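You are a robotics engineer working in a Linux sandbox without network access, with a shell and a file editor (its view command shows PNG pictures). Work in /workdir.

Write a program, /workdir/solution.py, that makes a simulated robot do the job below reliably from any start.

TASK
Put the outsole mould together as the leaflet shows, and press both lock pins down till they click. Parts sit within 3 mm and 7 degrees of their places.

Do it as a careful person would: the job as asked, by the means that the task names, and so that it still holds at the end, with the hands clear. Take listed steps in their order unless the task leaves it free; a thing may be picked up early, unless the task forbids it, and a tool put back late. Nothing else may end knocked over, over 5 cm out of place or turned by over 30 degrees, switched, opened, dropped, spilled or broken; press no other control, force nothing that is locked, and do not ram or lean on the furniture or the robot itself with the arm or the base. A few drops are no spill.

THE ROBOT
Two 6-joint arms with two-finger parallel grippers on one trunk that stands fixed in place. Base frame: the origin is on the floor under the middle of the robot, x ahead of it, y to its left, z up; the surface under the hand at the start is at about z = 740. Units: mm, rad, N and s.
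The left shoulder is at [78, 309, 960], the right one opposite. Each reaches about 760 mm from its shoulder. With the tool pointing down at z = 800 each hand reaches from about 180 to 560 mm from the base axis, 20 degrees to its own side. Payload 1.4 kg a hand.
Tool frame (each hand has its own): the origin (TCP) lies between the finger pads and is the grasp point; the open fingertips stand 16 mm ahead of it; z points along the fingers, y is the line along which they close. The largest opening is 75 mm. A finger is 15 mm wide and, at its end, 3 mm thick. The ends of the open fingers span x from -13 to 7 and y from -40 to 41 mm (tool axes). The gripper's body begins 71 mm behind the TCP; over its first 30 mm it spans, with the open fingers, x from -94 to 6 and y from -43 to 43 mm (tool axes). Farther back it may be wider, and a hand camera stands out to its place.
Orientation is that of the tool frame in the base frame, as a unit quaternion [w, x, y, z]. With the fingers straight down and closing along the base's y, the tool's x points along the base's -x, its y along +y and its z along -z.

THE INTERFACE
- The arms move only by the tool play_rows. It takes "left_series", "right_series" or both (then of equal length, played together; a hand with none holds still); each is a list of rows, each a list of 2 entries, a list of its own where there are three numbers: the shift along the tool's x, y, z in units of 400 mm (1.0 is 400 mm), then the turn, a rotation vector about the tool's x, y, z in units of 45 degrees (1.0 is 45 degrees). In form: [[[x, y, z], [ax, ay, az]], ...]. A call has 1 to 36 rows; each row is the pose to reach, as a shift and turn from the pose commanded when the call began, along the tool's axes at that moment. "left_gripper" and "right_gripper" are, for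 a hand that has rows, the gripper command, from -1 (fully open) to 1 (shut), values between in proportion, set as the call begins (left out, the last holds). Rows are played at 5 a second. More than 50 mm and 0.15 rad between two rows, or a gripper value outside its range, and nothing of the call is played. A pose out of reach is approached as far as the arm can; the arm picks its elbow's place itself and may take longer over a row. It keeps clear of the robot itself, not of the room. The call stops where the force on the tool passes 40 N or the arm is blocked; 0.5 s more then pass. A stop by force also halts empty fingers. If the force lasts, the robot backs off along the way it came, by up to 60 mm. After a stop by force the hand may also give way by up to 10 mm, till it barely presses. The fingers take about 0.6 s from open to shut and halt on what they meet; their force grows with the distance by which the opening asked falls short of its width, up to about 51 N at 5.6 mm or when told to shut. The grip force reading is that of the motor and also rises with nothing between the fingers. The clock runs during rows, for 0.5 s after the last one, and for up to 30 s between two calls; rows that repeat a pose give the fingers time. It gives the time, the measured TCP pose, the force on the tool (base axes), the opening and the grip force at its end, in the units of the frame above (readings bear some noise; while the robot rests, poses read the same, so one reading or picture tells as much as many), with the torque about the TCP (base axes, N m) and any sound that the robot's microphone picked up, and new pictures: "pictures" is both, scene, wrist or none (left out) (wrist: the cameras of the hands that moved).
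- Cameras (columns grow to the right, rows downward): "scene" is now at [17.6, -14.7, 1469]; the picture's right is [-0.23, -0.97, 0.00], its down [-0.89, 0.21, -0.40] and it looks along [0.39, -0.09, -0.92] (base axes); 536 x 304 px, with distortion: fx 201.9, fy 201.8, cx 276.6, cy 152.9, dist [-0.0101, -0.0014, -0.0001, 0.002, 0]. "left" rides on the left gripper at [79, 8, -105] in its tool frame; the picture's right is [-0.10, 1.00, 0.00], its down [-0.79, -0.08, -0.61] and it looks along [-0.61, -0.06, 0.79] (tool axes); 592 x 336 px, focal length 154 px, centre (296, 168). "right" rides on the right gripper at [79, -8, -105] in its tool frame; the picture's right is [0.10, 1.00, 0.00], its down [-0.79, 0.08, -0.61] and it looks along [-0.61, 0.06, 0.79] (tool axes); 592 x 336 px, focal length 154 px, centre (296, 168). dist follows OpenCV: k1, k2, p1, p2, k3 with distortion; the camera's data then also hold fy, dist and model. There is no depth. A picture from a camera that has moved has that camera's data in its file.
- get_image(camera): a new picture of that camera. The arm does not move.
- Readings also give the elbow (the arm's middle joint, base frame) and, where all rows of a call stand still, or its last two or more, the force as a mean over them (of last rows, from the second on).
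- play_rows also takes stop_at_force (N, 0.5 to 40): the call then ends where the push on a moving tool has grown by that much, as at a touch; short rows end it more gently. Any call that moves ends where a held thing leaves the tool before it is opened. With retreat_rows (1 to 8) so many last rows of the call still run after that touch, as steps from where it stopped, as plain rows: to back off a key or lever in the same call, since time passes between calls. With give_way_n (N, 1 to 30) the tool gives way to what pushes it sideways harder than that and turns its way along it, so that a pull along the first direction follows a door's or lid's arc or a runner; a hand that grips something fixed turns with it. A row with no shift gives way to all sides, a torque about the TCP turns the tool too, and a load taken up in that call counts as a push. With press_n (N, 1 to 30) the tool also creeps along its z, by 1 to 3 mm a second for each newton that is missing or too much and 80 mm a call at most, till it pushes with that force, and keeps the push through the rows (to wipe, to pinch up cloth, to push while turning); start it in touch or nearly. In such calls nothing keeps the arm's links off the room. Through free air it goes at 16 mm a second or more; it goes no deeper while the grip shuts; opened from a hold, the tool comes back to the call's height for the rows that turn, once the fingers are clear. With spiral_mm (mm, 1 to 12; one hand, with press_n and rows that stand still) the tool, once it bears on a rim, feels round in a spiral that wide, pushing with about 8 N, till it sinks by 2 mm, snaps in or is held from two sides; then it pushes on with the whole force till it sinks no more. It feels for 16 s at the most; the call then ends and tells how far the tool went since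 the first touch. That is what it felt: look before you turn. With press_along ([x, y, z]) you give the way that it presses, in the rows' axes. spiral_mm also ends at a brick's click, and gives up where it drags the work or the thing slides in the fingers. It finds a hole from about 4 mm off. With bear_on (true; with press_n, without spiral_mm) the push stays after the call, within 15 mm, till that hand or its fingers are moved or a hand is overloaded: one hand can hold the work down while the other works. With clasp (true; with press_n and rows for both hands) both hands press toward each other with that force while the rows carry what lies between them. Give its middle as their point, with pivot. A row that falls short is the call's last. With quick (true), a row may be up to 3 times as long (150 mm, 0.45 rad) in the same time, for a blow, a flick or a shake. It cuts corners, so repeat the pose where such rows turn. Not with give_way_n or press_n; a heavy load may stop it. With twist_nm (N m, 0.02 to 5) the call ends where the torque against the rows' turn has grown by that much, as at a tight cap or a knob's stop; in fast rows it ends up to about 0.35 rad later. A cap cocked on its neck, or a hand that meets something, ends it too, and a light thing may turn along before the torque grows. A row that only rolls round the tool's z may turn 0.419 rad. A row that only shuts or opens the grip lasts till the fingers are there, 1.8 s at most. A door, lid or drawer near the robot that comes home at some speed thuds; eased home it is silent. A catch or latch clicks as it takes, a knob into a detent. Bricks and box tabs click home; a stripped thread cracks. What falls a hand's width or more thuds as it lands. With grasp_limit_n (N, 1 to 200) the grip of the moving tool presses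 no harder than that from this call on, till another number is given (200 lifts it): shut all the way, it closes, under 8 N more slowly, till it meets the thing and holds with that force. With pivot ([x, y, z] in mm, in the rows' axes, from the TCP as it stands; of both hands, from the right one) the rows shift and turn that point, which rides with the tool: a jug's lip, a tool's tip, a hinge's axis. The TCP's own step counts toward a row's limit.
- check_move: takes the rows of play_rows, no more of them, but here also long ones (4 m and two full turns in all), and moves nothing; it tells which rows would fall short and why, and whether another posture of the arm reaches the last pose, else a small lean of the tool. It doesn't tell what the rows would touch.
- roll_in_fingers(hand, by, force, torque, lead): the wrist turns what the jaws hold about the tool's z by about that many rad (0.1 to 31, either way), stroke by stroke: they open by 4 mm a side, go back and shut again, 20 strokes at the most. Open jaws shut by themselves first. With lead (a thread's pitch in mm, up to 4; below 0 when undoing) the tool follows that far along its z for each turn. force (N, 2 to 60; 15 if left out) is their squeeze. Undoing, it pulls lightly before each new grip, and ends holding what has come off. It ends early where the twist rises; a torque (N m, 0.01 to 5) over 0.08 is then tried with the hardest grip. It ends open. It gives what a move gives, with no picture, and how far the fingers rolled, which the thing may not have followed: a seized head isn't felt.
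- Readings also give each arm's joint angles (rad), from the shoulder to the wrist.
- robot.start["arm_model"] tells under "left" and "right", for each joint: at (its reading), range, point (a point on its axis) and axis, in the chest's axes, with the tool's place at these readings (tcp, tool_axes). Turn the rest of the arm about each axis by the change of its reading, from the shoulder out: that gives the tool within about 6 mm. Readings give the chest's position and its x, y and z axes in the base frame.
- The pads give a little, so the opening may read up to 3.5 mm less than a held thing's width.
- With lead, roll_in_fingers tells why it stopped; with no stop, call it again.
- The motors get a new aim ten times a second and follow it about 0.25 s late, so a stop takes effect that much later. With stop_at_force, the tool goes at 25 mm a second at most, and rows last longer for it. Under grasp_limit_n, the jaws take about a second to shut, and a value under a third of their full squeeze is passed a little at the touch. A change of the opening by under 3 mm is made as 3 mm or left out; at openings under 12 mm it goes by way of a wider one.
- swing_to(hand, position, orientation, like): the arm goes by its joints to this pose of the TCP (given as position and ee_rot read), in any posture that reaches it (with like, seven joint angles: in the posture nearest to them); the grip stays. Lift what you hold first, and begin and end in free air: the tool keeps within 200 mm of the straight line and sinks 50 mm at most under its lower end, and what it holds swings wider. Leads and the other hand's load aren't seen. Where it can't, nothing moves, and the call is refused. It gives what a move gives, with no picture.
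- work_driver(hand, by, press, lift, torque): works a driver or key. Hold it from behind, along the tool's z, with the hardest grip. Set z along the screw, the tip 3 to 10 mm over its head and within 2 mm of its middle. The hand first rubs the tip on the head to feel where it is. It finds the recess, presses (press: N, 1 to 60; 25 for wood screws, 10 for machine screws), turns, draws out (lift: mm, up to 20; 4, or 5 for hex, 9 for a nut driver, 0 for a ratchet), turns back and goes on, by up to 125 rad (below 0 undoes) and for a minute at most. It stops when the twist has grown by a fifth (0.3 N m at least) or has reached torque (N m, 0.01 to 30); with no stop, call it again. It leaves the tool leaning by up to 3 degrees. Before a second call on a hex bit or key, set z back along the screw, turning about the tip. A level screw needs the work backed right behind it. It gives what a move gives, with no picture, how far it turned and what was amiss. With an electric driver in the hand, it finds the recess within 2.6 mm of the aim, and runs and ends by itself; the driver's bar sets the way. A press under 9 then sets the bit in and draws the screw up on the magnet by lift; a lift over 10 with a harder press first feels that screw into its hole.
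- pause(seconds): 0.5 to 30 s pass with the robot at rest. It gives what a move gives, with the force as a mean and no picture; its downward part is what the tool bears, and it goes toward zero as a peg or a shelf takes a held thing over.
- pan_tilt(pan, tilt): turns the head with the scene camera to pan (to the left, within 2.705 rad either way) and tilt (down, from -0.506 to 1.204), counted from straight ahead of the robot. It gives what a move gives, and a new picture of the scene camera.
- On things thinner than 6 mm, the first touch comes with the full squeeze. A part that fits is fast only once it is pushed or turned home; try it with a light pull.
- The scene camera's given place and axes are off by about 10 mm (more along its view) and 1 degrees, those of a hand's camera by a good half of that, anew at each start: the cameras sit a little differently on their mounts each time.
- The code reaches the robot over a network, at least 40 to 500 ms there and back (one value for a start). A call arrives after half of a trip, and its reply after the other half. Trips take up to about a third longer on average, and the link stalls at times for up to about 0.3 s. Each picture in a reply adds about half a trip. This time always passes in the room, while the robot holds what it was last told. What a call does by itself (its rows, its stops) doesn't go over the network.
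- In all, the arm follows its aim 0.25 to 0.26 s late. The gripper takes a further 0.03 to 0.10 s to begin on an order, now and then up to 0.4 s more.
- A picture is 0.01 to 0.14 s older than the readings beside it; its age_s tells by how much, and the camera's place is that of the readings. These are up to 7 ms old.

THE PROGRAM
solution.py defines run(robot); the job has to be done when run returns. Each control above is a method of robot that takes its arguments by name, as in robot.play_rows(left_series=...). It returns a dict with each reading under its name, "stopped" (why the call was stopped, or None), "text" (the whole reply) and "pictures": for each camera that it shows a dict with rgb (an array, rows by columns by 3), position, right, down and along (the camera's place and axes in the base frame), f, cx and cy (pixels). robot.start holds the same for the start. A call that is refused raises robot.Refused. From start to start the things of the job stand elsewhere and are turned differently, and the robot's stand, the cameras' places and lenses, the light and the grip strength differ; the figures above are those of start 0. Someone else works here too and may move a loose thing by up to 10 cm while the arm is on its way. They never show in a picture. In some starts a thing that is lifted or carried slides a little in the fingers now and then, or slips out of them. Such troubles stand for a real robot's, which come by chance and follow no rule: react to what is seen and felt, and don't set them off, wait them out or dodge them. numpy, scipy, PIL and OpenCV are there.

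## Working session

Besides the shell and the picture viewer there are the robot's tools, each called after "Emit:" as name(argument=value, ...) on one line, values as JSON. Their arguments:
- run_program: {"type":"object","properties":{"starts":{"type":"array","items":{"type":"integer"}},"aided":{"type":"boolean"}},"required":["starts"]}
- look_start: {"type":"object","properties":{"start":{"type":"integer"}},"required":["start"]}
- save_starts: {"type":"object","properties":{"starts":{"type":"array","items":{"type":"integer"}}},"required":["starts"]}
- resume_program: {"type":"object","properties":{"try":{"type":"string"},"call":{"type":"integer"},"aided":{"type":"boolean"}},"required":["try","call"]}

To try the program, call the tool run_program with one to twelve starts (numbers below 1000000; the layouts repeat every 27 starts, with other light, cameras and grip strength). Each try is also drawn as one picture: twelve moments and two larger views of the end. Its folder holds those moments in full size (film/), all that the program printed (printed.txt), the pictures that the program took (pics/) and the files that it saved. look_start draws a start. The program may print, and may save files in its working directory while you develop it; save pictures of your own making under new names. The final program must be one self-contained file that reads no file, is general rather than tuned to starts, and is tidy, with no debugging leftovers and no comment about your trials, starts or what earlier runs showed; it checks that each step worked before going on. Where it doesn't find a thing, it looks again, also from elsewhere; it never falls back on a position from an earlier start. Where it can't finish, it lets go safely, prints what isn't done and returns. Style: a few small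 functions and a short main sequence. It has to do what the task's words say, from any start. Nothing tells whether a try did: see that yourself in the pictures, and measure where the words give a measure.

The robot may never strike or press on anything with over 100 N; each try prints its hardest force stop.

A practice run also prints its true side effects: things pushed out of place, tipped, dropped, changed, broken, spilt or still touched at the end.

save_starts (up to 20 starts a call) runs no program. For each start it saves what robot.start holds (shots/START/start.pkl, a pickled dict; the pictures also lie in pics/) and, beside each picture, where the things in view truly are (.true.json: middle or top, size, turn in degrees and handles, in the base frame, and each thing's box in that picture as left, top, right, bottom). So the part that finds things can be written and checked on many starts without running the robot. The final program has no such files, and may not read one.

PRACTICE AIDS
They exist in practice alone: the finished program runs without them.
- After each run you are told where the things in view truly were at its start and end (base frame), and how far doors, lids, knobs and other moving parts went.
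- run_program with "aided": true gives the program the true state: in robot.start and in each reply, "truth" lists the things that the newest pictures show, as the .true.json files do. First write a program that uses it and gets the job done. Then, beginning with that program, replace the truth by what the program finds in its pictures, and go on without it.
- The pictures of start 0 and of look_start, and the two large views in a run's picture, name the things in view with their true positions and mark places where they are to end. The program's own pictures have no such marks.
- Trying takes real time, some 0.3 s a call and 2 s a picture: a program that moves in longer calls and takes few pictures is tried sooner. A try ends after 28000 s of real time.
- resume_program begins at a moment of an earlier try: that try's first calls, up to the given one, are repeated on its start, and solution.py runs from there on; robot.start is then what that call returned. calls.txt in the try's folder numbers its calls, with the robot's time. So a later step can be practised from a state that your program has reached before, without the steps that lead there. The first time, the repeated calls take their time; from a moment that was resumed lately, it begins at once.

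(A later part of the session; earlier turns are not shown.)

```bash
cd /workdir && cat src/30*.py src/40*.py
```

```text
# ---------------------------------------------------------------- pictures

FINGER_RIDGE = np.array([(6.9, 3.05, 14), (7, 7.4, -11), (7.3, 23.7, -50)])
FINGER_BACK = np.array([(-12.8, 0.92, 13), (-42.6, 0.92, -34)])
FINGER_END = np.array([(6.9, 0.9, 16.1), (6.9, 1.8, 16.1)])
GREYS = ('pale', 'paper', 'steel')


def finger_points(points, width, side):
    return (np.asarray(points, float) + (0, width / 2, 0)) * (1, side, 1)


def ramp(values, low, high):
    return np.clip((values - low) / (high - low), 0, 1).astype(np.float32)


def sampled(image, pixels):
    pixels = np.float32(pixels)
    return cv2.remap(image, pixels[..., 0], pixels[..., 1], cv2.INTER_CUBIC, borderMode=cv2.BORDER_REPLICATE)


class View:
    """A picture from a hand's camera, with its colours judged against the table's."""

    def __init__(self, arm, picture):
        self.arm, self.focal = arm, picture['f']
        self.centre = np.array([picture['cx'], picture['cy']]) - 0.5
        self.rgb = cv2.GaussianBlur(np.float32(picture['rgb']), (0, 0), 0.6)
        self.size = np.array(self.rgb.shape[1::-1])
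        self.place()
        logs = np.log(self.rgb + 6)
        colour = np.dstack([logs[..., 0] - logs[..., 1], logs[..., 1] - logs[..., 2], logs[..., 1]])
        warm, yellow, light = np.moveaxis(colour - self.table_colour(colour), -1, 0)
        lit = ramp(light, -2.0, -1.4)
        self.tones = {
            'green': ramp(-warm, 0.15, 0.45),
            'pale': ramp(-yellow - warm, 0.08, 0.25) * ramp(warm, -0.4, -0.25) * lit,
            'paper': ramp(-yellow - warm, 0.04, 0.12) * ramp(light, -0.5, -0.25),
            'steel': ramp(-yellow - warm, 0, 0.2) * ramp(warm, -0.4, -0.25),
            'yellow': ramp(yellow, 0.15, 0.5) * ramp(yellow - warm, 0, 0.25),
            'brown': ramp(warm + yellow, 0.08, 0.24) * ramp(warm, 0.03, 0.1) * ramp(yellow - warm, -0.6, -0.3) * lit,
            'copper': ramp(warm, 0.25, 0.45),
            'red': ramp(warm - yellow, 0.4, 0.9),
            'dark': 1 - ramp(light, -1.3, -0.6)}

    def place(self):
        """Takes over the filter's present idea of the camera's pose."""
        self.tool, self.mount = self.arm.tool(), self.arm.mount()
        self.camera = self.tool @ self.mount
        mask = np.zeros(self.size[::-1], np.uint8)
        corners = [self.pixels(moved(self.tool, finger_points(
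            [*FINGER_END, *FINGER_RIDGE, (9, 24, -72), (-55, 0, -56), *FINGER_BACK[::-1]], self.arm.width, side)))
            for side in (-1, 1)]
        body = self.pixels(moved(self.tool, [(7, -52, -56), (7, 52, -56), (25, 62, -95), (25, -62, -95)]))
        for polygon in corners + [body]:
            cv2.fillPoly(mask, [np.int32(np.round(polygon))], 1)
        self.open = cv2.dilate(mask, np.ones((5, 5), np.uint8)) == 0

    def table_colour(self, colour):
        """The commonest colour where the table should be; its hue is kept from picture to picture."""
        rows, columns = np.mgrid[4:self.size[1]:6, 4:self.size[0]:6]
        spots = self.on_level(np.dstack([columns, rows]), 0)
        seen = colour[rows, columns][self.open[rows, columns] & (np.abs(spots[..., 0] + 80) < 450)
                                     & (np.abs(spots[..., 1] + 40) < 190)]
        hue = self.arm.table_hue
        if hue is None:
            hue = np.median(seen[seen[:, 2] > np.percentile(seen[:, 2], 40), :2], 0)
        alike = seen[norm(seen[:, :2] - hue, axis=1) < 0.08]
        if len(alike) > 150:
            self.arm.table_hue = np.median(alike[:, :2], 0)
            self.arm.table_light = np.percentile(alike[:, 2], 65)
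        return np.float32([*self.arm.table_hue, self.arm.table_light])

    def pixels(self, points):
        local = moved(inverse(self.camera), points)
        return local[..., :2] / np.maximum(local[..., 2:], 1) * self.focal + self.centre

    def on_level(self, pixels, height):
        """Where the rays through the pixels meet the level plane at this height."""
        rays = np.concatenate([(pixels - self.centre) / self.focal, np.ones_like(pixels[..., :1])], -1)
        rays = rays @ self.camera[:3, :3].T
        return self.camera[:3, 3] + rays * (height - self.camera[2, 3]) / np.minimum(rays[..., 2:], -0.01)

    def inside(self, pixels):
        return ((pixels > 3) & (pixels < self.size - 4)).all(-1)

    def shows(self, points):
        """Which points lie in the picture and are not behind the gripper."""
        pixels = self.pixels(points)
        shown = self.inside(pixels)
        shown[shown] = self.open[tuple(np.int32(np.round(pixels[shown])).T[::-1])]
        return shown

    def edge_offsets(self, pixels, normals, tone, spread):
        """How far along each normal the likeliest edge lies, and how clear it is (0 to 1).

        tone is the colour expected on the inner side, or None for an edge of any colours.
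        """
        reach = min(2.5 * spread.max() + 1, 16)
        steps = np.arange(-reach - 2, reach + 2.01, 0.5)
        lines = pixels[:, None] + normals[:, None] * steps[:, None]
        colours = sampled(self.rgb, lines)
        rise = norm(colours[:, 2:] - colours[:, :-2], axis=2)
        level = (norm(colours[:, :-6], axis=2) + norm(colours[:, 6:], axis=2)) / 2 + 30
        before, here, after = rise[:, 1:-3], rise[:, 2:-2], rise[:, 3:-1]
        clear = ramp(here / level, 0.02, 0.08 if tone == 'steel' else 0.16) * (here >= before) * (here > after)
        if tone:
            tones = sampled(self.tones[tone], lines)
            clear = clear * ramp(tones[:, :-6] - tones[:, 6:], -0.05 if tone in GREYS else 0.05, 0.3)
        steps = steps[3:-3]
        best = (clear * np.sqrt(here) * np.exp(-0.5 * (steps / spread[:, None]) ** 2)).argmax(1)
        before, here, after, clear = (a[np.arange(len(best)), best] for a in (before, here, after, clear))
        fine = 0.25 * (before - after) / np.minimum(before - 2 * here + after, -1e-6)
        return steps[best] + np.clip(fine, -0.5, 0.5), clear * (np.abs(steps[best]) < 2.5 * spread + 1)

    def plan_view(self, tone, middle, radius, height, step, known):
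        """A tone on a level square seen from above: 1 where it is, -1 where not, 0 where unseen or known."""
        marks = 2 * self.tones[tone] - 1
        for thing in known:
            corners = moved(thing.where(), thing.corners)
            corners = corners[moved(inverse(self.camera), corners)[:, 2] > 15]
            if len(corners) and (tone in GREYS or thing.prisms[0].tone not in GREYS):
                hull = cv2.convexHull(np.int32(np.round(self.pixels(corners))))
                cv2.fillPoly(marks, [hull], 0)
                cv2.polylines(marks, [hull], True, 0, 4)
        offsets = np.arange(-round(radius / step), round(radius / step) + 1) * step
        points = np.stack(np.broadcast_arrays(middle[0] + offsets, middle[1] + offsets[:, None], height), -1)
        return sampled(marks, self.pixels(points)) * self.shows(points)

    def shadow(self, points, height):
        """Where the points appear in a plan view at this height."""
        eye = self.camera[:3, 3]
        return (eye + (points - eye) * (height - eye[2]) / np.minimum(points[:, 2:] - eye[2], -5))[:, :2]

    def stencil(self, prism, where, spot, radius, step):
        """Weights that add up to 1 over a plan view about the spot in which just this prism stands out."""
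        side = 2 * round(radius / step) + 1
        mask = np.zeros((side, side), np.uint8)

        def cells(loop, z):
            flat = self.shadow(moved(where, np.c_[loop, np.full(len(loop), z)]), spot[2])
            return np.int32(np.round(((flat - spot[:2]) / step + side // 2) * 16))

        loops = [cells(prism.outline, prism.top)]
        if prism.shows == 'silhouette':
            loops = [cv2.convexHull(np.vstack(loops + [cells(prism.outline, prism.bottom)]))]
        elif prism.bottom == 0:
            loops += [cells(hole, prism.top) for hole in prism.holes]
        cv2.fillPoly(mask, loops, 1, shift=4)
        brush = cv2.getStructuringElement(cv2.MORPH_ELLIPSE, (7, 7))
        outer, inner = cv2.dilate(mask, brush) - mask, mask - cv2.erode(mask, brush, iterations=2)
        return np.float32(inner / max(inner.sum(), 1) - outer / max(outer.sum(), 1)) / 2

    def search(self, name, guess, spot, radius, turns, known=()):
        """The best match for each turn of a guess about a spot, shifted within a radius; best first."""
        prisms = [prism for prism in SHAPES[name] if prism.tone]
        corners = moved(guess, corner_points(prisms))
        spot = np.array([*spot[:2], moved(guess, UP * prisms[0].top)[2]])
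        margin = norm(self.shadow(corners, spot[2]) - spot[:2], axis=1).max() * 1.1 + 12
        step = 2.0 if margin > 120 else 1.0
        margin = round(min(margin, 220) / step) * step
        views = [self.plan_view(prism.tone, spot, radius + margin, spot[2], step, known) for prism in prisms]
        found = []
        for turn in turns:
            where = pose(spot, rot_z(turn)) @ pose(-spot) @ guess
            scores = sum(share * cv2.matchTemplate(view, self.stencil(prism, where, spot, margin, step), cv2.TM_CCORR)
                         for share, prism, view in zip((1,) if len(prisms) == 1 else (0.7, 0.3), prisms, views))
            _, score, _, cell = cv2.minMaxLoc(scores)
            found.append((score, pose([*(np.array(cell) - len(scores) // 2) * step, 0]) @ where))
        return sorted(found, key=lambda match: -match[0])

    def blobs(self, tone, known):
        """Area and middle of the patches of a tone on the table that the known things do not explain."""
        plan = np.uint8(self.plan_view(tone, (0, 0), 500, 8, 2, known) > 0.1)
        _, _, stats, middles = cv2.connectedComponentsWithStats(plan)
        return [(4 * area, middle) for area, middle in zip(stats[1:, 4], 2 * middles[1:] - 500)
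                if area > 10 and abs(middle[1]) < 275]


# ---------------------------------------------------------------- what is where

ARM_ERRORS = {
    'stand': np.array([100, 100, 2.5, 0.15 * DEG, 0.15 * DEG, 1 * DEG]),
    'offset': np.array([1.5, 2, 2, 2.5, 2.5, 2.5]) * DEG,
    'sag': np.array([0, 0.08, 0.15, 0.4, 0.4, 0.4]) * DEG,
    'play': np.array([0.05, 0.03, 0.03, 0.05, 0.05, 0.05]) * DEG,
    'lash': np.array([0, 0, 0, 0.08, 0.08, 0.08]) * DEG,
    'wobble': np.array([0.1, 0.08, 0.08, 0.15, 0.15, 0.15]) * DEG,
    'mount': np.array([6, 6, 8, 0.5 * DEG, 0.5 * DEG, 0.5 * DEG])}
USUAL_ERRORS = {
    'sag': np.array([0, 0.02, 0.04, 0.35, 0.45, 0.3]) * DEG,
    'play': np.array([-0.15, -0.02, 0, -0.03, -0.04, -0.03]) * DEG,
    'lash': np.array([0, 0, 0, 0.09, 0.08, 0.08]) * DEG}
TABLE_HEIGHT = 740


class ArmModel:
    """Where an arm's tool and camera truly are, given its joint readings."""

    def __init__(self, name, reading):
        self.name, self.side = name, 1 if name == 'left' else -1
        self.shoulder = pose((60, 300 * self.side, 960))
        self.stand = pose((0, -520, -TABLE_HEIGHT), rot_z(90 * DEG)) @ self.shoulder
        self.errors = {key: np.zeros(6) + USUAL_ERRORS.get(key, 0) for key in ARM_ERRORS}
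        self.table_hue = self.table_light = self.angles = self.load = None
        self.direction, self.travel = np.zeros(6), np.zeros(6)
        self.read(reading)

    def read(self, reading):
        j, mirror = reading[self.name + '_joint angles'], -self.side
        angles = np.array([mirror * j[0], j[1], j[3] - 90 * DEG, j[4], mirror * (90 * DEG - j[5]), mirror * j[6]])
        if self.angles is not None:
            self.direction = np.clip(self.direction + (angles - self.angles) / (0.2 * DEG), -1, 1)
            self.travel += np.abs(angles - self.angles)
        self.angles, self.width = angles, reading[self.name + '_width']

    def causes(self, angles):
        """What each kind of joint error is proportional to."""
        load = gravity_torques(angles)
        return {'offset': 1, 'sag': load, 'play': self.direction, 'lash': np.tanh(load / 0.08), 'wobble': 1}

    def bias(self, angles):
        return sum(self.errors[key] * cause for key, cause in self.causes(angles).items())

    def root(self):
        return nudged(self.stand, self.errors['stand'])

    def tool(self, angles=None):
        angles = self.angles if angles is None else angles
        return self.root() @ chain(angles + self.bias(angles))[0]

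    def mount(self):
        along, right = np.array([-0.609, -0.06 * self.side, 0.791]), np.array([-0.098 * self.side, 0.995, 0])
        axes = Rotation.from_matrix(np.c_[right, np.cross(along, right), along]).as_matrix()
        return nudged(pose((79.3, 7.8 * self.side, -105.4), axes), self.errors['mount'])


class Thing:
    """A part on the table or in the mould; while it is held, its pose is counted from the tool."""

    def __init__(self, name, where):
        self.name, self.prisms, self.pose, self.holder = name, SHAPES[name], where, None
        self.corners = corner_points(self.prisms)
        self.middle = (self.corners.max(0) + self.corners.min(0)) / 2
        self.extent = self.corners.max(0) - self.middle

    def where(self):
        return self.holder.tool() @ self.pose if self.holder else self.pose


class World:
    """A Kalman filter over the arms' errors and the things' poses, fed with edges in pictures."""

    def __init__(self, arms):
        self.arms, self.things, self.slots, self.covariance = arms, [], {}, np.zeros((0, 0))
        for arm in arms:
            for key, spread in ARM_ERRORS.items():
                self.doubt((arm, key), spread)
        self.base = self.add('base', pose(), np.zeros(6))

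    def doubt(self, key, spread, afresh=False):
        """Adds uncertainty to an entry of the filter, or starts the entry afresh."""
        if key not in self.slots:
            self.slots[key] = slice(len(self.covariance), len(self.covariance) + len(spread))
            self.covariance = np.pad(self.covariance, (0, len(spread)))
        slot = self.slots[key]
        if afresh:
            self.covariance[slot, :] = self.covariance[:, slot] = 0
        self.covariance[slot, slot] += np.diag(np.square(spread)) if np.ndim(spread) == 1 else spread @ spread.T

    def add(self, name, where, spread):
        self.things.append(Thing(name, where))
        self.doubt(self.things[-1], spread)
        return self.things[-1]

    def remove(self, thing):
        gone = self.slots.pop(thing)
        self.things.remove(thing)
        self.covariance = np.delete(np.delete(self.covariance, gone, 0), gone, 1)
        self.slots = {key: slice(6 * k, 6 * k + 6) for k, key in enumerate(self.slots)}

    def shift(self, change):
        for key, slot in self.slots.items():
            if isinstance(key, Thing):
                key.pose = nudged(key.pose, change[slot]) if change[slot].any() else key.pose
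            else:
                key[0].errors[key[1]] += change[slot]

    def age(self, arm):
        """Lets the arm's wobble drift by as much as its joints have moved."""
        kept = np.exp(-0.06 - arm.travel.sum() / 2 - arm.travel / (0.05, 0.4, 0.4, 0.4, 0.2, 0.2))
        slot = self.slots[arm, 'wobble']
        self.covariance[slot, :] *= kept[:, None]
        self.covariance[:, slot] *= kept
        arm.errors['wobble'] *= kept
        self.doubt((arm, 'wobble'), ARM_ERRORS['wobble'] * np.sqrt(1 - kept ** 2))
        arm.travel = np.zeros(6)

    def tool_rates(self, arm):
        """The tool's twist for each entry of the filter."""
        rates, root = np.zeros((6, len(self.covariance))), arm.root()
        joints = np.kron(np.eye(2), root[:3, :3]) @ jacobian(arm.angles + arm.bias(arm.angles))
        for key, cause in arm.causes(arm.angles).items():
            rates[:, self.slots[arm, key]] = joints * cause
        rates[:, self.slots[arm, 'stand']] = carried_twist(root, arm.tool())
        return rates

    def hand_over(self, thing, arm):
        """Counts a thing's pose from this arm's tool from now on, or from the mould if arm is None."""
        tool, where, slot = (arm or thing.holder).tool(), thing.where(), self.slots[thing]
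        rates = carried_twist(tool, where) @ self.tool_rates(arm or thing.holder)
        turn, change = np.kron(np.eye(2), tool[:3, :3]), np.eye(len(self.covariance))
        change[slot] = turn.T @ (change[slot] - rates) if arm else turn @ change[slot] + rates
        self.covariance = change @ self.covariance @ change.T
        (arm or thing.holder).load = thing if arm else None
        thing.holder, thing.pose = arm, inverse(tool) @ where if arm else where

    def visible_edges(self, view, thing):
        """Rows of point, direction and outer side for the thing's edges in view, and their tones."""
        where, eye = thing.where(), view.camera[:3, 3]
        rows, tones = [np.zeros((0, 9))], []
        for prism in thing.prisms:
            if prism.tone:
                edges = prism.edges(moved(inverse(where), eye))
                rows.append(edges[:, :9])
                tones += ['' if hole else prism.tone for hole in edges[:, 9]]
        rows = np.vstack(rows).reshape(-1, 3, 3) @ where[:3, :3].T
        rows[:, 0] += where[:3, 3]
        seen = view.shows(rows[:, 0])
        for other in self.things:
            back = inverse(other.where())
            if other is thing or self.may_hide(other, rows[seen, 0], eye):
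                for prism in other.prisms:
                    seen[seen] = ~prism.hides(moved(back, rows[seen, 0]), moved(back, eye))
        return rows[seen], np.array(tones, str)[seen]

    @staticmethod
    def may_hide(thing, points, eye):
        middle = moved(thing.where(), thing.middle)
        return (norm(np.cross(unit(points - eye), middle - eye), axis=1) < norm(thing.extent)).any()

    @staticmethod
    def finger_edges(view):
        rows = []
        for side in (-1, 1):
            for line, outward in ((FINGER_RIDGE, (0.3, side, 0.5)), (FINGER_BACK, (-1, -side, 0.5)),
                                  (FINGER_END, (1, 0, 1))):
                line = finger_points(line, view.arm.width, side)
                for a, b in zip(line, line[1:]):
                    count = int(norm(b - a) / 6) + 3
                    rows += [(a + (b - a) * (k + 0.5) / count, unit(b - a), outward) for k in range(count)]
        rows = np.array(rows) @ view.tool[:3, :3].T
        rows[:, 0] += view.tool[:3, 3]
        return rows, np.full(len(rows), 'dark')

    def edge_rates(self, view, thing, rows):
        """Each edge's pixel and normal, and how far it moves for each entry of the filter."""
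        points, along, outward = rows.transpose(1, 0, 2)
        arm, axes, rays = view.arm, view.camera[:3, :3], points - view.camera[:3, 3]
        planes = np.cross(along, rays)
        planes *= np.sign((planes * outward).sum(1))[:, None] / norm(planes @ axes[:, :2], axis=1)[:, None]
        pixels, normals = view.pixels(points), planes @ axes[:, :2]
        gain = planes * view.focal / (rays @ axes[:, 2:])

        def about(frame, local):
            rates = np.hstack([gain, np.cross(points - frame[:3, 3], gain)])
            return rates @ np.kron(np.eye(2), view.tool[:3, :3]) if local else rates

        held = thing is None or thing.holder is arm
        rates = np.zeros((len(points), len(self.covariance)))
        if not held:
            rates -= about(view.tool, False) @ self.tool_rates(arm)
        if thing is not None:
            rates[:, self.slots[thing]] += about(thing.where(), held)
        rates[:, self.slots[arm, 'mount']] -= about(view.camera, True)
        return pixels, normals, rates

    def measure(self, view, thing, covariance, narrowing):
        """Looks for a thing's edges near their expected places; None stands for the fingers."""
        rows, tones = self.visible_edges(view, thing) if thing else self.finger_edges(view)
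        pixels, normals, rates = self.edge_rates(view, thing, rows)
        spread = np.clip(np.sqrt(np.abs((rates @ covariance * rates).sum(1))) * narrowing, 0.9, 6)
        offsets, clear = np.zeros((2, len(rows)))
        for tone in set(tones):
            k = tones == tone
            offsets[k], clear[k] = view.edge_offsets(pixels[k], normals[k], tone, spread[k])
        return rates, normals, offsets, clear, spread

    def observe(self, view, things, hint=None, least=-1):
        """Fits the things to the picture and tells for each what share of its edges was found (-1: unseen).

        hint is an entry of the filter and a change to it from which the fit begins.
        The fit is taken back if the first thing's share is under least.
        """
        prior, total = self.covariance, np.zeros(len(self.covariance))
        if hint:
            total[self.slots[hint[0]]] = hint[1]
            self.shift(total)
            view.place()
        for narrowing in (1.3, 0.7, 0.35, 0.15, 0):
            measured = [self.measure(view, thing, prior, narrowing) for thing in things]
            step = np.zeros(len(prior))
            for round_ in range(3):
                weight, pull = np.zeros_like(prior), np.zeros(len(prior))
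                for rates, normals, offsets, clear, spread in measured:
                    misfit = (offsets - rates @ step) / (spread * (1.5, 0.8, 0.6)[round_])
                    shares = clear / (1 + misfit ** 2) / spread * min(2, 120 / (len(clear) + 1))
                    both = np.c_[rates, normals, np.ones(len(clear)), offsets]
                    sums = both.T @ (both * shares[:, None])
                    own = slice(len(prior), -1)
                    sums -= sums[:, own] @ np.linalg.solve(sums[own, own] + np.diag([40, 40, 6]), sums[own])
                    weight += sums[:len(prior), :len(prior)]
                    pull += sums[:len(prior), -1]
                posterior = np.linalg.solve(np.eye(len(prior)) + prior @ weight, prior)
                step = posterior @ (pull + weight @ total) - total
            self.shift(step)
            total += step
            view.place()
        shares = [float((clear * (np.abs(offsets - rates @ step) < 1)).mean()) if len(clear) > 5 else -1
                  for rates, _, offsets, clear, _ in measured]
        if shares[0] >= least:
            self.covariance = (posterior + posterior.T) / 2
        else:
            self.shift(-total)
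            view.place()
        return shares

    def find_fingers(self, view):
        """Learns how the camera sits on its mount from where the fingers stand in the picture."""
        rows, _ = self.finger_edges(view)
        _, normals, _ = self.edge_rates(view, None, rows)
        shifts = np.mgrid[-18:19:2, -18:19:2, -22:23:2].reshape(3, -1).T
        pixels = view.pixels(rows[:, 0] - (shifts @ view.tool[:3, :3].T)[:, None])
        light = np.log(view.rgb[..., 1] + 10)
        contrast = np.clip(sampled(light, pixels + 2.5 * normals) - sampled(light, pixels - 2.5 * normals), -0.5, 0.5)
        hint = (view.arm, 'mount'), np.r_[shifts[contrast.sum(1).argmax()], 0, 0, 0]
        return self.observe(view, [None], hint)[0]

    def find_base(self, view):
        """Ties the arm to the mould by the base in the picture; tells whether it was found."""
        found = view.search('base', pose(), (0, 0), 160, np.arange(-12, 13, 3) * DEG)[0][1]
        root = view.arm.root()
        hint = (view.arm, 'stand'), twist_between(root, inverse(found) @ root)
        return self.observe(view, [self.base], hint, least=0.55)[0] >= 0.55
```

```bash
cd /workdir && cat src/50*.py src/60*.py src/70*.py
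```

```text
# ---------------------------------------------------------------- moving an arm

STICKING = np.array([3, 13, 8, 7, 6, 5]) / 1000
LEVERS = np.array([450, 450, 350, 240, 170, 100])
OPEN = 75


class Arm(ArmModel):
    """Moves an arm in its joints' terms, leading each joint by what its friction holds back."""

    def __init__(self, robot, name):
        super().__init__(name, robot.start)
        self.robot, self.aim = robot, self.angles.copy()
        self.rest = np.array([0.6 * self.side, 0, 0.3, 1.2, 0, 0])

    def solve(self, tools):
        """The joint readings at which the tool truly has these poses."""
        angles = joint_angles(inverse(self.root()) @ tools)
        return angles - self.bias(angles if angles.ndim == 1 else self.angles)

    def nearest(self, tool):
        return np.clip(self.solve(tool), JOINT_LOW + 0.03, JOINT_HIGH - 0.03)

    def strain(self, tools):
        """How awkward these poses are for the arm; infinite where they are out of reach."""
        angles = self.solve(tools)
        room = np.minimum(angles - JOINT_LOW, JOINT_HIGH - angles)
        cost = (0.1 / np.maximum(room, 0.01)).sum(-1) + 0.7 * np.square(angles[..., 4:]).sum(-1)
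        return np.where(room.min(-1) > 0.07, cost, np.inf)

    def play(self, aims, width=None, **options):
        """Plays rows through these joint aims."""
        aims = [aim for start, end in zip([self.aim, *aims], aims) for aim in self.sweep(start, end)]
        while len(aims) > 36:
            self.play(aims[:36], width)
            aims = aims[36:]
        start = inverse(chain(self.aim)[0])
        steps = [start @ chain(aim)[0] for aim in aims]
        options[self.name + '_series'] = [[list(step[:3, 3] / 400), list(rotation_vector(step[:3, :3]) / (45 * DEG))]
                                          for step in steps]
        if width is not None:
            options[self.name + '_gripper'] = float(np.clip(1 - 2 * width / OPEN, -1, 1))
        reply = self.robot.play_rows(**options)
        self.aim = np.array(aims[-1])
        self.read(reply)
        if reply['stopped'] or norm((self.aim - self.angles) * LEVERS) > 60:
            self.settle_aim()
            raise Trouble(f"the {self.name} arm was stopped: {reply['stopped']}")
        return reply

    def settle_aim(self):
        """Makes the pose at which the arm stands its commanded pose."""
        tool = self.shoulder @ chain(self.angles)[0]
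        turn = np.roll(Rotation.from_matrix(tool[:3, :3]).as_quat(), 1)
        self.aim = self.angles
        self.read(self.robot.swing_to(hand=self.name, position=list(tool[:3, 3]), orientation=list(turn)))

    def sweep(self, start, end, step=35):
        """Joint aims that lead evenly from start to end."""
        poses = [chain(angles)[0] for angles in np.linspace(start, end, 5)]
        twists = np.array([twist_between(a, b) for a, b in zip(poses, poses[1:])])
        count = 4 * max(norm(twists[:, :3], axis=1).max() / step, norm(twists[:, 3:], axis=1).max() / 0.12)
        return list(np.linspace(start, end, int(count) + 2)[1:])

    def line(self, start, end, step):
        """Joint aims that keep the tool on the straight line between two poses."""
        twist = twist_between(start, end)
        count = int(max(norm(twist[:3]) / step, norm(twist[3:]) / 0.07)) + 1
        return [self.nearest(nudged(start, twist * (k + 1) / count)) for k in range(count)]

    def glide(self, tool, step=8, **options):
        """A short straight move, with the joints' friction made up for."""
        aims = self.line(self.tool(), tool, step)
        share = np.clip((aims[-1] - self.angles) * LEVERS / 0.6, -1, 1)
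        lead = share * STICKING + (1 - np.abs(share)) * np.clip(self.aim - self.angles, -STICKING, STICKING)
        return self.play([aim + lead for aim in aims + aims[-1:]], **options)

    def grip(self, width, **options):
        return self.play([self.aim] * 5, width, **options)


# ---------------------------------------------------------------- keeping clear of things

@functools.lru_cache(maxsize=None)
def gripper_points(width):
    """Rows of a point on the hand, in the tool's frame, and the room that it needs."""
    points = []
    for z in (16, 13, 9, 4, -3, -11, -22, -34, -45, -56):
        back = np.interp(z, (-56, -34, 13, 16), (-55, -42.6, -12.8, -8))
        thick = np.interp(z, (-50, -11, 14), (24, 7.4, 3.1))
        room = np.interp(z, (-56, 13), (6, 1))
        for x in np.linspace(back, 7, int((7 - back) / 8) + 2):
            points += [(x, side * (width / 2 + y), z, room) for side in (-1, 1) for y in (0, thick)]
    points += [(x, y, z, 8) for x in np.linspace(-94, 6, 8) for y in np.linspace(-43, 43, 7) for z in (-71, -101)]
    points += [(x, y, -105, 24) for x in (25, 50, 79) for y in (-14, 14)]
    return np.array(points + [(-44, 0, -135, 50), (-44, 0, -175, 60)])


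def clearance(points, room, things):
    """The least spare room between these points and the table or any of the things."""
    least = (points[..., 2] - room).min()
    room = np.broadcast_to(room, points.shape[:-1])
    for thing in things:
        local = moved(inverse(thing.pose), points)
        near = (np.abs(local - thing.middle) < thing.extent + room[..., None] + 25).all(-1)
        if near.any():
            least = min(least, *((prism.distance(local[near]) - room[near]).min() for prism in thing.prisms))
    return least


def hand_clearance(tools, widths, things):
    points = np.vstack([gripper_points(round(width)) for width in widths])
    return clearance(np.array([moved(tool, points[:, :3]) for tool in tools]), points[:, 3], things)


# ---------------------------------------------------------------- looking and finding

LOOSE = {'green': ['heel', 'arch', 'ball', 'toe'], 'pale': ['frame', 'lid'], 'brown': ['rack', 'filler'],
         'yellow': ['stamp'], 'red': ['lock pin', 'lock pin']}
SURVEY = [(-300, -80), (-400, -170), (-380, 100), (-200, 110), (-100, -170),
          (220, -140), (380, -50), (280, 110), (60, 90)]
ON_TABLE = np.array([3, 3, 0.2, 0.003, 0.003, 0.08])


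class Cell(World):
    """The robot at the table: it travels, looks and finds the parts."""

    def __init__(self, robot):
        super().__init__([Arm(robot, 'right'), Arm(robot, 'left')])
        self.arm, self.eyes, self.leads = self.arms[0], [], []
        self.missing = [name for names in LOOSE.values() for name in names]
        self.add('next workplace', pose((-645, 0, 0)), np.zeros(6))

    def named(self, name):
        return [thing for thing in self.things if thing.name == name]

    def standing(self, but=None):
        return [thing for thing in self.things if not thing.holder and thing is not but]

    def path_clearance(self, arm, path, width):
        tools = [arm.root() @ chain(angles + arm.bias(arm.angles))[0] for angles in path]
        least = min(hand_clearance(tools, {width, arm.width}, self.standing()), min(tool[2, 3] for tool in tools) - 50)
        if arm.load:
            points = np.array([moved(tool @ arm.load.pose, arm.load.corners[::3]) for tool in tools])
            least = min(least, clearance(points, np.array(3), self.standing()))
        return least

    def travel(self, arm, tool, width=None):
        """Goes up, across and down to a pose, no higher than is needed to keep clear of everything."""
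        if arm is not self.arm:
            self.park(self.arm)
            self.arm = arm
        start, routes = arm.tool(), []
        for height, pull in itertools.product((0, 20, 45, 75, 110, 150), (0, 0.3, 0.7)):
            level = max(start[2, 3], tool[2, 3]) + height
            above = [raised(end, level - end[2, 3]) for end in (start, tool)]
            first, last = (arm.nearest(end) for end in above)
            middle = (first + last) / 2
            middle[1:4] += pull * (arm.rest - middle)[1:4]
            path = [first] + arm.sweep(first, middle, 12) + arm.sweep(middle, last, 12)
            routes.append((self.path_clearance(arm, path, width or arm.width), above, first, middle, last))
            if routes[-1][0] > 12:
                break
        room, above, first, middle, last = max(routes, key=lambda route: route[0])
        if room < 0:
            raise Trouble(f'the {arm.name} hand has no free way')
        arm.play([arm.nearest(start), *arm.line(start, above[0], 20), first, middle, last, last,
                  *arm.line(above[1], tool, 15)], width)

    def park(self, arm):
        if norm(arm.angles - arm.rest) > 0.1:
            self.travel(arm, arm.tool(arm.rest))

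    def picture(self, arm):
        reply = arm.play([arm.aim], pictures='wrist')
        self.age(arm)
        return View(arm, reply['pictures'][arm.name])

    def look(self, arm, view=None):
        """Takes a picture and fits to it all that is known and near."""
        view = view or self.picture(arm)
        things = [thing for thing in self.things if thing.prisms[0].tone
                  and norm(thing.where()[:3, 3] - view.camera[:3, 3]) < 300 + 2 * thing.extent[0]]
        view.shares = dict.fromkeys(self.things, -1)
        if things:
            view.shares.update(zip(things, self.observe(view, things)))
        return view

    def look_at(self, point, distance, arms=None):
        """Looks at a point from the best place near this distance, and not from where it did lately."""
        point, options = np.array(point, float), []
        for arm in arms or self.arms:
            outward = math.atan2(*(point - arm.root()[:3, 3])[1::-1])
            for turn, pitch, farther in itertools.product((0, -25, 25, -55, 55), range(-30, 51, 10), (0, 40, 100, 180)):
                axes = hand_axes(outward + turn * DEG, pitch * DEG)
                eye = point - axes @ (-0.29, 0, 0.956) * (distance + farther)
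                tool = pose(eye - axes @ (79, 0, -105), axes)
                again = sum(norm(eye - before) < 60 and norm(point - aim) < 30 for before, aim in self.eyes[-12:])
                cost = farther / 50 + ((pitch + 10) / 35) ** 2 + (arm is not self.arm) + 2 * again
                options.append((cost + arm.strain(tool), arm, tool, eye))
        for cost, arm, tool, eye in sorted(options, key=lambda option: option[0]):
            hidden = any(prism.hides(moved(inverse(thing.pose), [point]), moved(inverse(thing.pose), eye))[0]
                         for thing in self.standing() for prism in thing.prisms
                         if prism.distance(moved(inverse(thing.pose), [point]))[0] > 0)
            if cost < np.inf and not hidden and hand_clearance([tool], {OPEN}, self.standing()) > 12:
                self.eyes.append((eye, point))
                self.travel(arm, tool, OPEN)
                return self.look(arm)
        raise Trouble('no hand can look there')

    def find_mould(self, arm):
        """Finds the fixed base and learns the arm's errors from a few views of it."""
        for aside in (0, 60, -60):
            self.travel(arm, pose((-40 * arm.side + aside, -100, 240), hand_axes((90 - 15 * arm.side) * DEG, 15 * DEG)))
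            view = self.picture(arm)
            if self.find_fingers(view) > 0.5 and self.find_base(view):
                break
        else:
            raise Trouble(f'the {arm.name} camera does not find the base')
        views = []
        for x, y, z, yaw, pitch in ((20, -100, 190, 15, 40), (100, -70, 150, -15, 20), (110, -130, 130, 55, 25),
                                    (40, -110, 120, 0, 30)):
            tool = pose((-arm.side * x, y, z), hand_axes((90 - arm.side * yaw) * DEG, pitch * DEG))
            if arm.strain(tool) < np.inf:
                self.travel(arm, tool)
                views.append(self.picture(arm))
                self.observe(views[-1], [self.base, None])
        return views

    def find_leaflet(self, views):
        turns = np.arange(-24, 25, 2) * DEG
        matches = [view.search('leaflet foot', pose((0, 160, 0)), (0, 160), 130, turns, [self.base])[0] for view in views]
        score, foot = max(matches, key=lambda match: match[0])
        if score < 0.25:
            raise Trouble('the leaflet is not to be seen')
        self.add('leaflet', foot @ pose(axes=rot_x(75 * DEG)), np.zeros(6))

    def recognise(self, view, names, spot, radius, fallen=False):
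        """Adds to the known things the one of these names that fits best near the spot, if any does."""
        guesses = []
        for name in set(names):
            for rest in rests(name)[:1 + fallen]:
                turns = [0] if name in ROUND and rest[2, 2] > 0.5 else np.arange(0, 360, 5) * DEG
                matches = view.search(name, pose((*spot[:2], 0)) @ rest, spot, radius, turns, self.standing())
                for _ in range(2 if len(turns) > 1 else 1):
                    score, where = matches[0]
                    guesses.append((score, name, where))
                    matches = [match for match in matches if norm(twist_between(where, match[1])[3:]) > 0.6]
        fits = []
        for score, name, where in sorted(guesses, key=lambda guess: -guess[0])[:5]:
            thing = self.add(name, where, ON_TABLE)
            fits.append((min(score, 0.7) + self.observe(view, [thing], least=2)[0], name, where))
            self.remove(thing)
        quality, name, where = max(fits, key=lambda fit: fit[0])
        if quality > 1.05:
            thing = self.add(name, where, ON_TABLE)
            self.observe(view, [thing])
            return thing

    def stock_rack(self, view, rack):
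        """Expects the small parts in the rack's seats, turning it the way that the bush shows."""
        def seat(where, name, x):
            return where @ pose((x, 0, RACK_TOP - (20 if name == 'guide pin' else 7)))

        def bush_score(where):
            guess = seat(where, 'bush', *RACK_SEATS['bush'])
            return view.search('bush', guess, guess[:3, 3], 6, [0])[0][0]

        rack.pose = max((rack.pose, rack.pose @ pose(axes=rot_z(math.pi))), key=bush_score)
        for name, seats in RACK_SEATS.items():
            for x in seats:
                self.add(name, seat(rack.pose, name, x), np.array([2, 2, 0.5, 0.01, 0.01, 0]))

    def follow_blobs(self, view, aim=None):
        """Recognises the missing things that are near enough in this view, and notes the rest for a closer look."""
        for tone, kinds in LOOSE.items():
            for area, spot in sorted(view.blobs(tone, self.standing()), key=lambda blob: -blob[0]):
                names = [name for name in self.missing if name in kinds
                         and 0.25 < area / cv2.contourArea(np.float32(SHAPES[name][0].outline)) < 12]
                explained = any(prism.distance(moved(inverse(thing.pose), [(*spot, 8)]))[0] < 8
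                                for thing in self.standing() for prism in thing.prisms)
                if not names or explained:
                    continue
                large = area > 2500 and tone != 'green'
                near = norm((*spot, 0) - view.camera[:3, 3]) < (380 if large else 230)
                thing = None
                if near or aim is not None and norm(spot - aim) < 25:
                    thing = self.recognise(view, names, spot, 60 if large else 16)
                if thing:
                    self.missing.remove(thing.name)
                    if thing.name == 'rack':
                        self.stock_rack(view, thing)
                elif all(norm(spot - lead['spot']) > 25 for lead in self.leads):
                    self.leads.append({'spot': spot, 'names': names, 'distance': 300 if large else 160, 'looks': 0})

    def survey(self):
        """Looks over the table until no part is missing, twice if need be."""
        self.leads, spots = [], SURVEY * 2
        while self.missing:
            leads = [lead for lead in self.leads if lead['looks'] < 2 and set(lead['names']) & set(self.missing)
                     and (lead['distance'] > 200 or 'rack' not in self.missing)
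                     and all(norm(lead['spot'] - moved(thing.pose, thing.middle)[:2]) > 25 for thing in self.standing())]
            if leads:
                lead = min(leads, key=lambda lead: 1000 * lead['looks'] + norm(lead['spot'] - self.arm.tool()[:2, 3]))
                lead['looks'] += 1
                spot, distance = lead['spot'], lead['distance']
            elif spots:
                spot, distance = np.array(spots.pop(0)), 280
            else:
                raise Trouble('not found: ' + ', '.join(self.missing))
            try:
                self.follow_blobs(self.look_at((*spot, 12), distance), spot)
            except Trouble:
                continue


# ---------------------------------------------------------------- choosing a grip

FINGER_CORNERS = np.array([(7, 0, 16), (-8, 0, 16), (-12.8, 0, 13), (-42.6, 0, -34)])
HANDLES = {'heel': (0, 1), 'lid': (1,)}
Grips = collections.namedtuple('Grips', 'tools widths costs')
Hold = collections.namedtuple('Hold', 'cost arm grip width start goal')


def closing_lines(prism):
    """Middle, heading, width and cost of the lines along which the fingers meet two opposite faces."""
    loops = [prism.outline] + [hole for hole in prism.holes if np.ptp(hole) > 30]
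    starts, ends = np.vstack(loops), np.vstack([np.roll(loop, -1, 0) for loop in loops])
    moments = cv2.moments(np.float32(prism.outline))
    centre = np.array([moments['m10'], moments['m01']]) / moments['m00']
    for yaw, offset in itertools.product(np.arange(0, 180, 5) * DEG, (0, -4, 4, -10, 10, -18, 18, -26, 26)):
        ahead, across = rot_z(yaw)[:2, :2].T
        before, after = (starts - centre) @ ahead - offset, (ends - centre) @ ahead - offset
        k = (before > 0) != (after > 0)
        points = starts[k] + (ends - starts)[k] * (before[k] / (before - after)[k])[:, None]
        slants = np.arcsin(np.abs(unit((ends - starts)[k]) @ across)) / DEG
        order = np.argsort(points @ across)
        for first, second in {(0, 1), (len(order) - 2, len(order) - 1), (0, len(order) - 1)} if k.any() else ():
            pair = order[[first, second]]
            middle, width = points[pair].mean(0), norm(np.diff(points[pair], axis=0))
            if slants[pair].max() < 16 and width < 64:
                yield middle, yaw, width, np.square(slants[pair] / 10).sum() + norm(middle - centre) / 15


@functools.lru_cache(maxsize=None)
def grips(name):
    """All the ways to hold a part, as poses of the tool in its frame."""
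    found = []
    for prism in [SHAPES[name][k] for k in HANDLES.get(name, (0,))]:
        lines = [((0, 0), 0, 2 * prism.outline[0, 0], 0)] if name in ROUND else closing_lines(prism)
        overlaps = [overlap for overlap in (6.5, 8.3, 10.5, 14, 18) if overlap < prism.top - prism.bottom - 1.5][-3:]
        for (middle, yaw, width, cost), pitch in itertools.product(lines, np.arange(-45, 56, 5) * DEG):
            for turn, overlap in itertools.product((0,) if name in ROUND else (0, math.pi), overlaps):
                axes = hand_axes(yaw + turn, pitch)
                corners = FINGER_CORNERS @ axes.T
                place = np.r_[middle - (axes @ (-1, 0, 16 - overlap / 2))[:2], prism.top - overlap - corners[:, 2].min()]
                found.append((pose(place, axes), width, cost + 15 / overlap))
        if name in ROUND:
            for pitch, pad in itertools.product(np.arange(40, 141, 5) * DEG, ((1, 0, 13), (-4, 0, 12), (-1, 0, 9.5))):
                for axes in (hand_axes(0, pitch), hand_axes(0, -pitch)):
                    place = UP * max((prism.bottom + prism.top) / 2, prism.top - 12) - axes @ pad
                    found.append((pose(place, axes), lines[0][2], 2 + pad[2] / 5))
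    return Grips(*(np.array(column) for column in zip(*found)))


class Site:
    """What it costs each arm to hold a thing at one place with each grip and each turn of a round part.

    Collisions are looked for only when a way is about to be chosen.
    """

    def __init__(self, cell, thing, where, rise, slack):
        self.arms, self.grips, self.rise, self.slack = cell.arms, grips(thing.name), rise, slack
        self.stand_in, self.others = Thing(thing.name, where), cell.standing(but=thing)
        spins = np.arange(0, 360, 15) * DEG if thing.name in ROUND else [0]
        self.poses = np.array([where @ pose(axes=rot_z(spin)) for spin in spins])
        self.tools = self.poses @ self.grips.tools[:, None]
        pitch = np.arctan2(-self.tools[..., 2, 0], -self.tools[..., 2, 2]) / DEG
        usable = (np.abs(self.tools[..., 2, 1]) < 0.15) & (np.abs(pitch - 5) < 62)
        self.costs = np.full((len(self.arms), *usable.shape), np.inf)
        self.checked = set()
        for costs, arm in zip(self.costs, self.arms):
            strain = np.maximum(arm.strain(self.tools[usable]), arm.strain(raised(self.tools[usable], rise + 10)))
            costs[usable] = strain + (pitch[usable] / 30) ** 2

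    def best_pose(self, arm, grip):
        return self.poses[self.costs[arm, grip].argmin()]

    def is_free(self, arm, grip):
        spin = self.costs[arm, grip].argmin()
        if (grip, spin) not in self.checked:
            self.checked.add((grip, spin))
            self.stand_in.pose = self.poses[spin]
            tools = [raised(self.tools[grip, spin], height) for height in (0, 10, 20, 35)]
            if hand_clearance(tools, {self.grips.widths[grip] + self.slack}, self.others + [self.stand_in]) < 0:
                self.costs[:, grip, spin] = np.inf
        return self.costs[arm, grip, spin] < np.inf


def hold_costs(start, goal):
    return start.costs.min(2) + goal.costs.min(2) + start.grips.costs


def best_hold(start, goal):
    """The best arm and grip that serve at both sites, or None."""
    while True:
        costs = hold_costs(start, goal)
        arm, grip = np.unravel_index(costs.argmin(), costs.shape)
        if costs[arm, grip] == np.inf:
            return None
        if start.is_free(arm, grip) and goal.is_free(arm, grip):
            return Hold(costs[arm, grip], start.arms[arm], start.grips.tools[grip], start.grips.widths[grip],
                        start.best_pose(arm, grip), goal.best_pose(arm, grip))


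def best_stopover(start, stopovers, goal):
    """The cost of going by the best of these sites, and the hold for the first leg."""
    def bound(site):
        return hold_costs(start, site).min() + hold_costs(site, goal).min()

    best = (np.inf, None)
    for site in sorted(stopovers, key=bound):
        if bound(site) < best[0] - 0.5:
            second = best_hold(site, goal)
            first = second and best_hold(start, site)
            if first and first.cost + second.cost < best[0]:
                best = (first.cost + second.cost, first)
    return best


def free_spots(cell, thing):
    """Poses in which the thing could be put down on the table with room round it."""
    rest = rests(thing.name)[-1 if thing.name in ('guide pin', 'vent', 'bush') else 0]
    turns = [0] if thing.name in ROUND and rest[2, 2] > 0.5 else np.arange(0, 360, 30) * DEG
    for x, y, turn in itertools.product(range(-280, 281, 70), (-220, -165, -110, -40), turns):
        where = pose((x, y, 0), rot_z(turn)) @ rest
        corners = moved(where, thing.corners)
        if corners[:, 1].min() > -255 and clearance(corners * (1, 1, 0) + 20 * UP, np.array(19), cell.standing(thing)) > 0:
            yield where
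```

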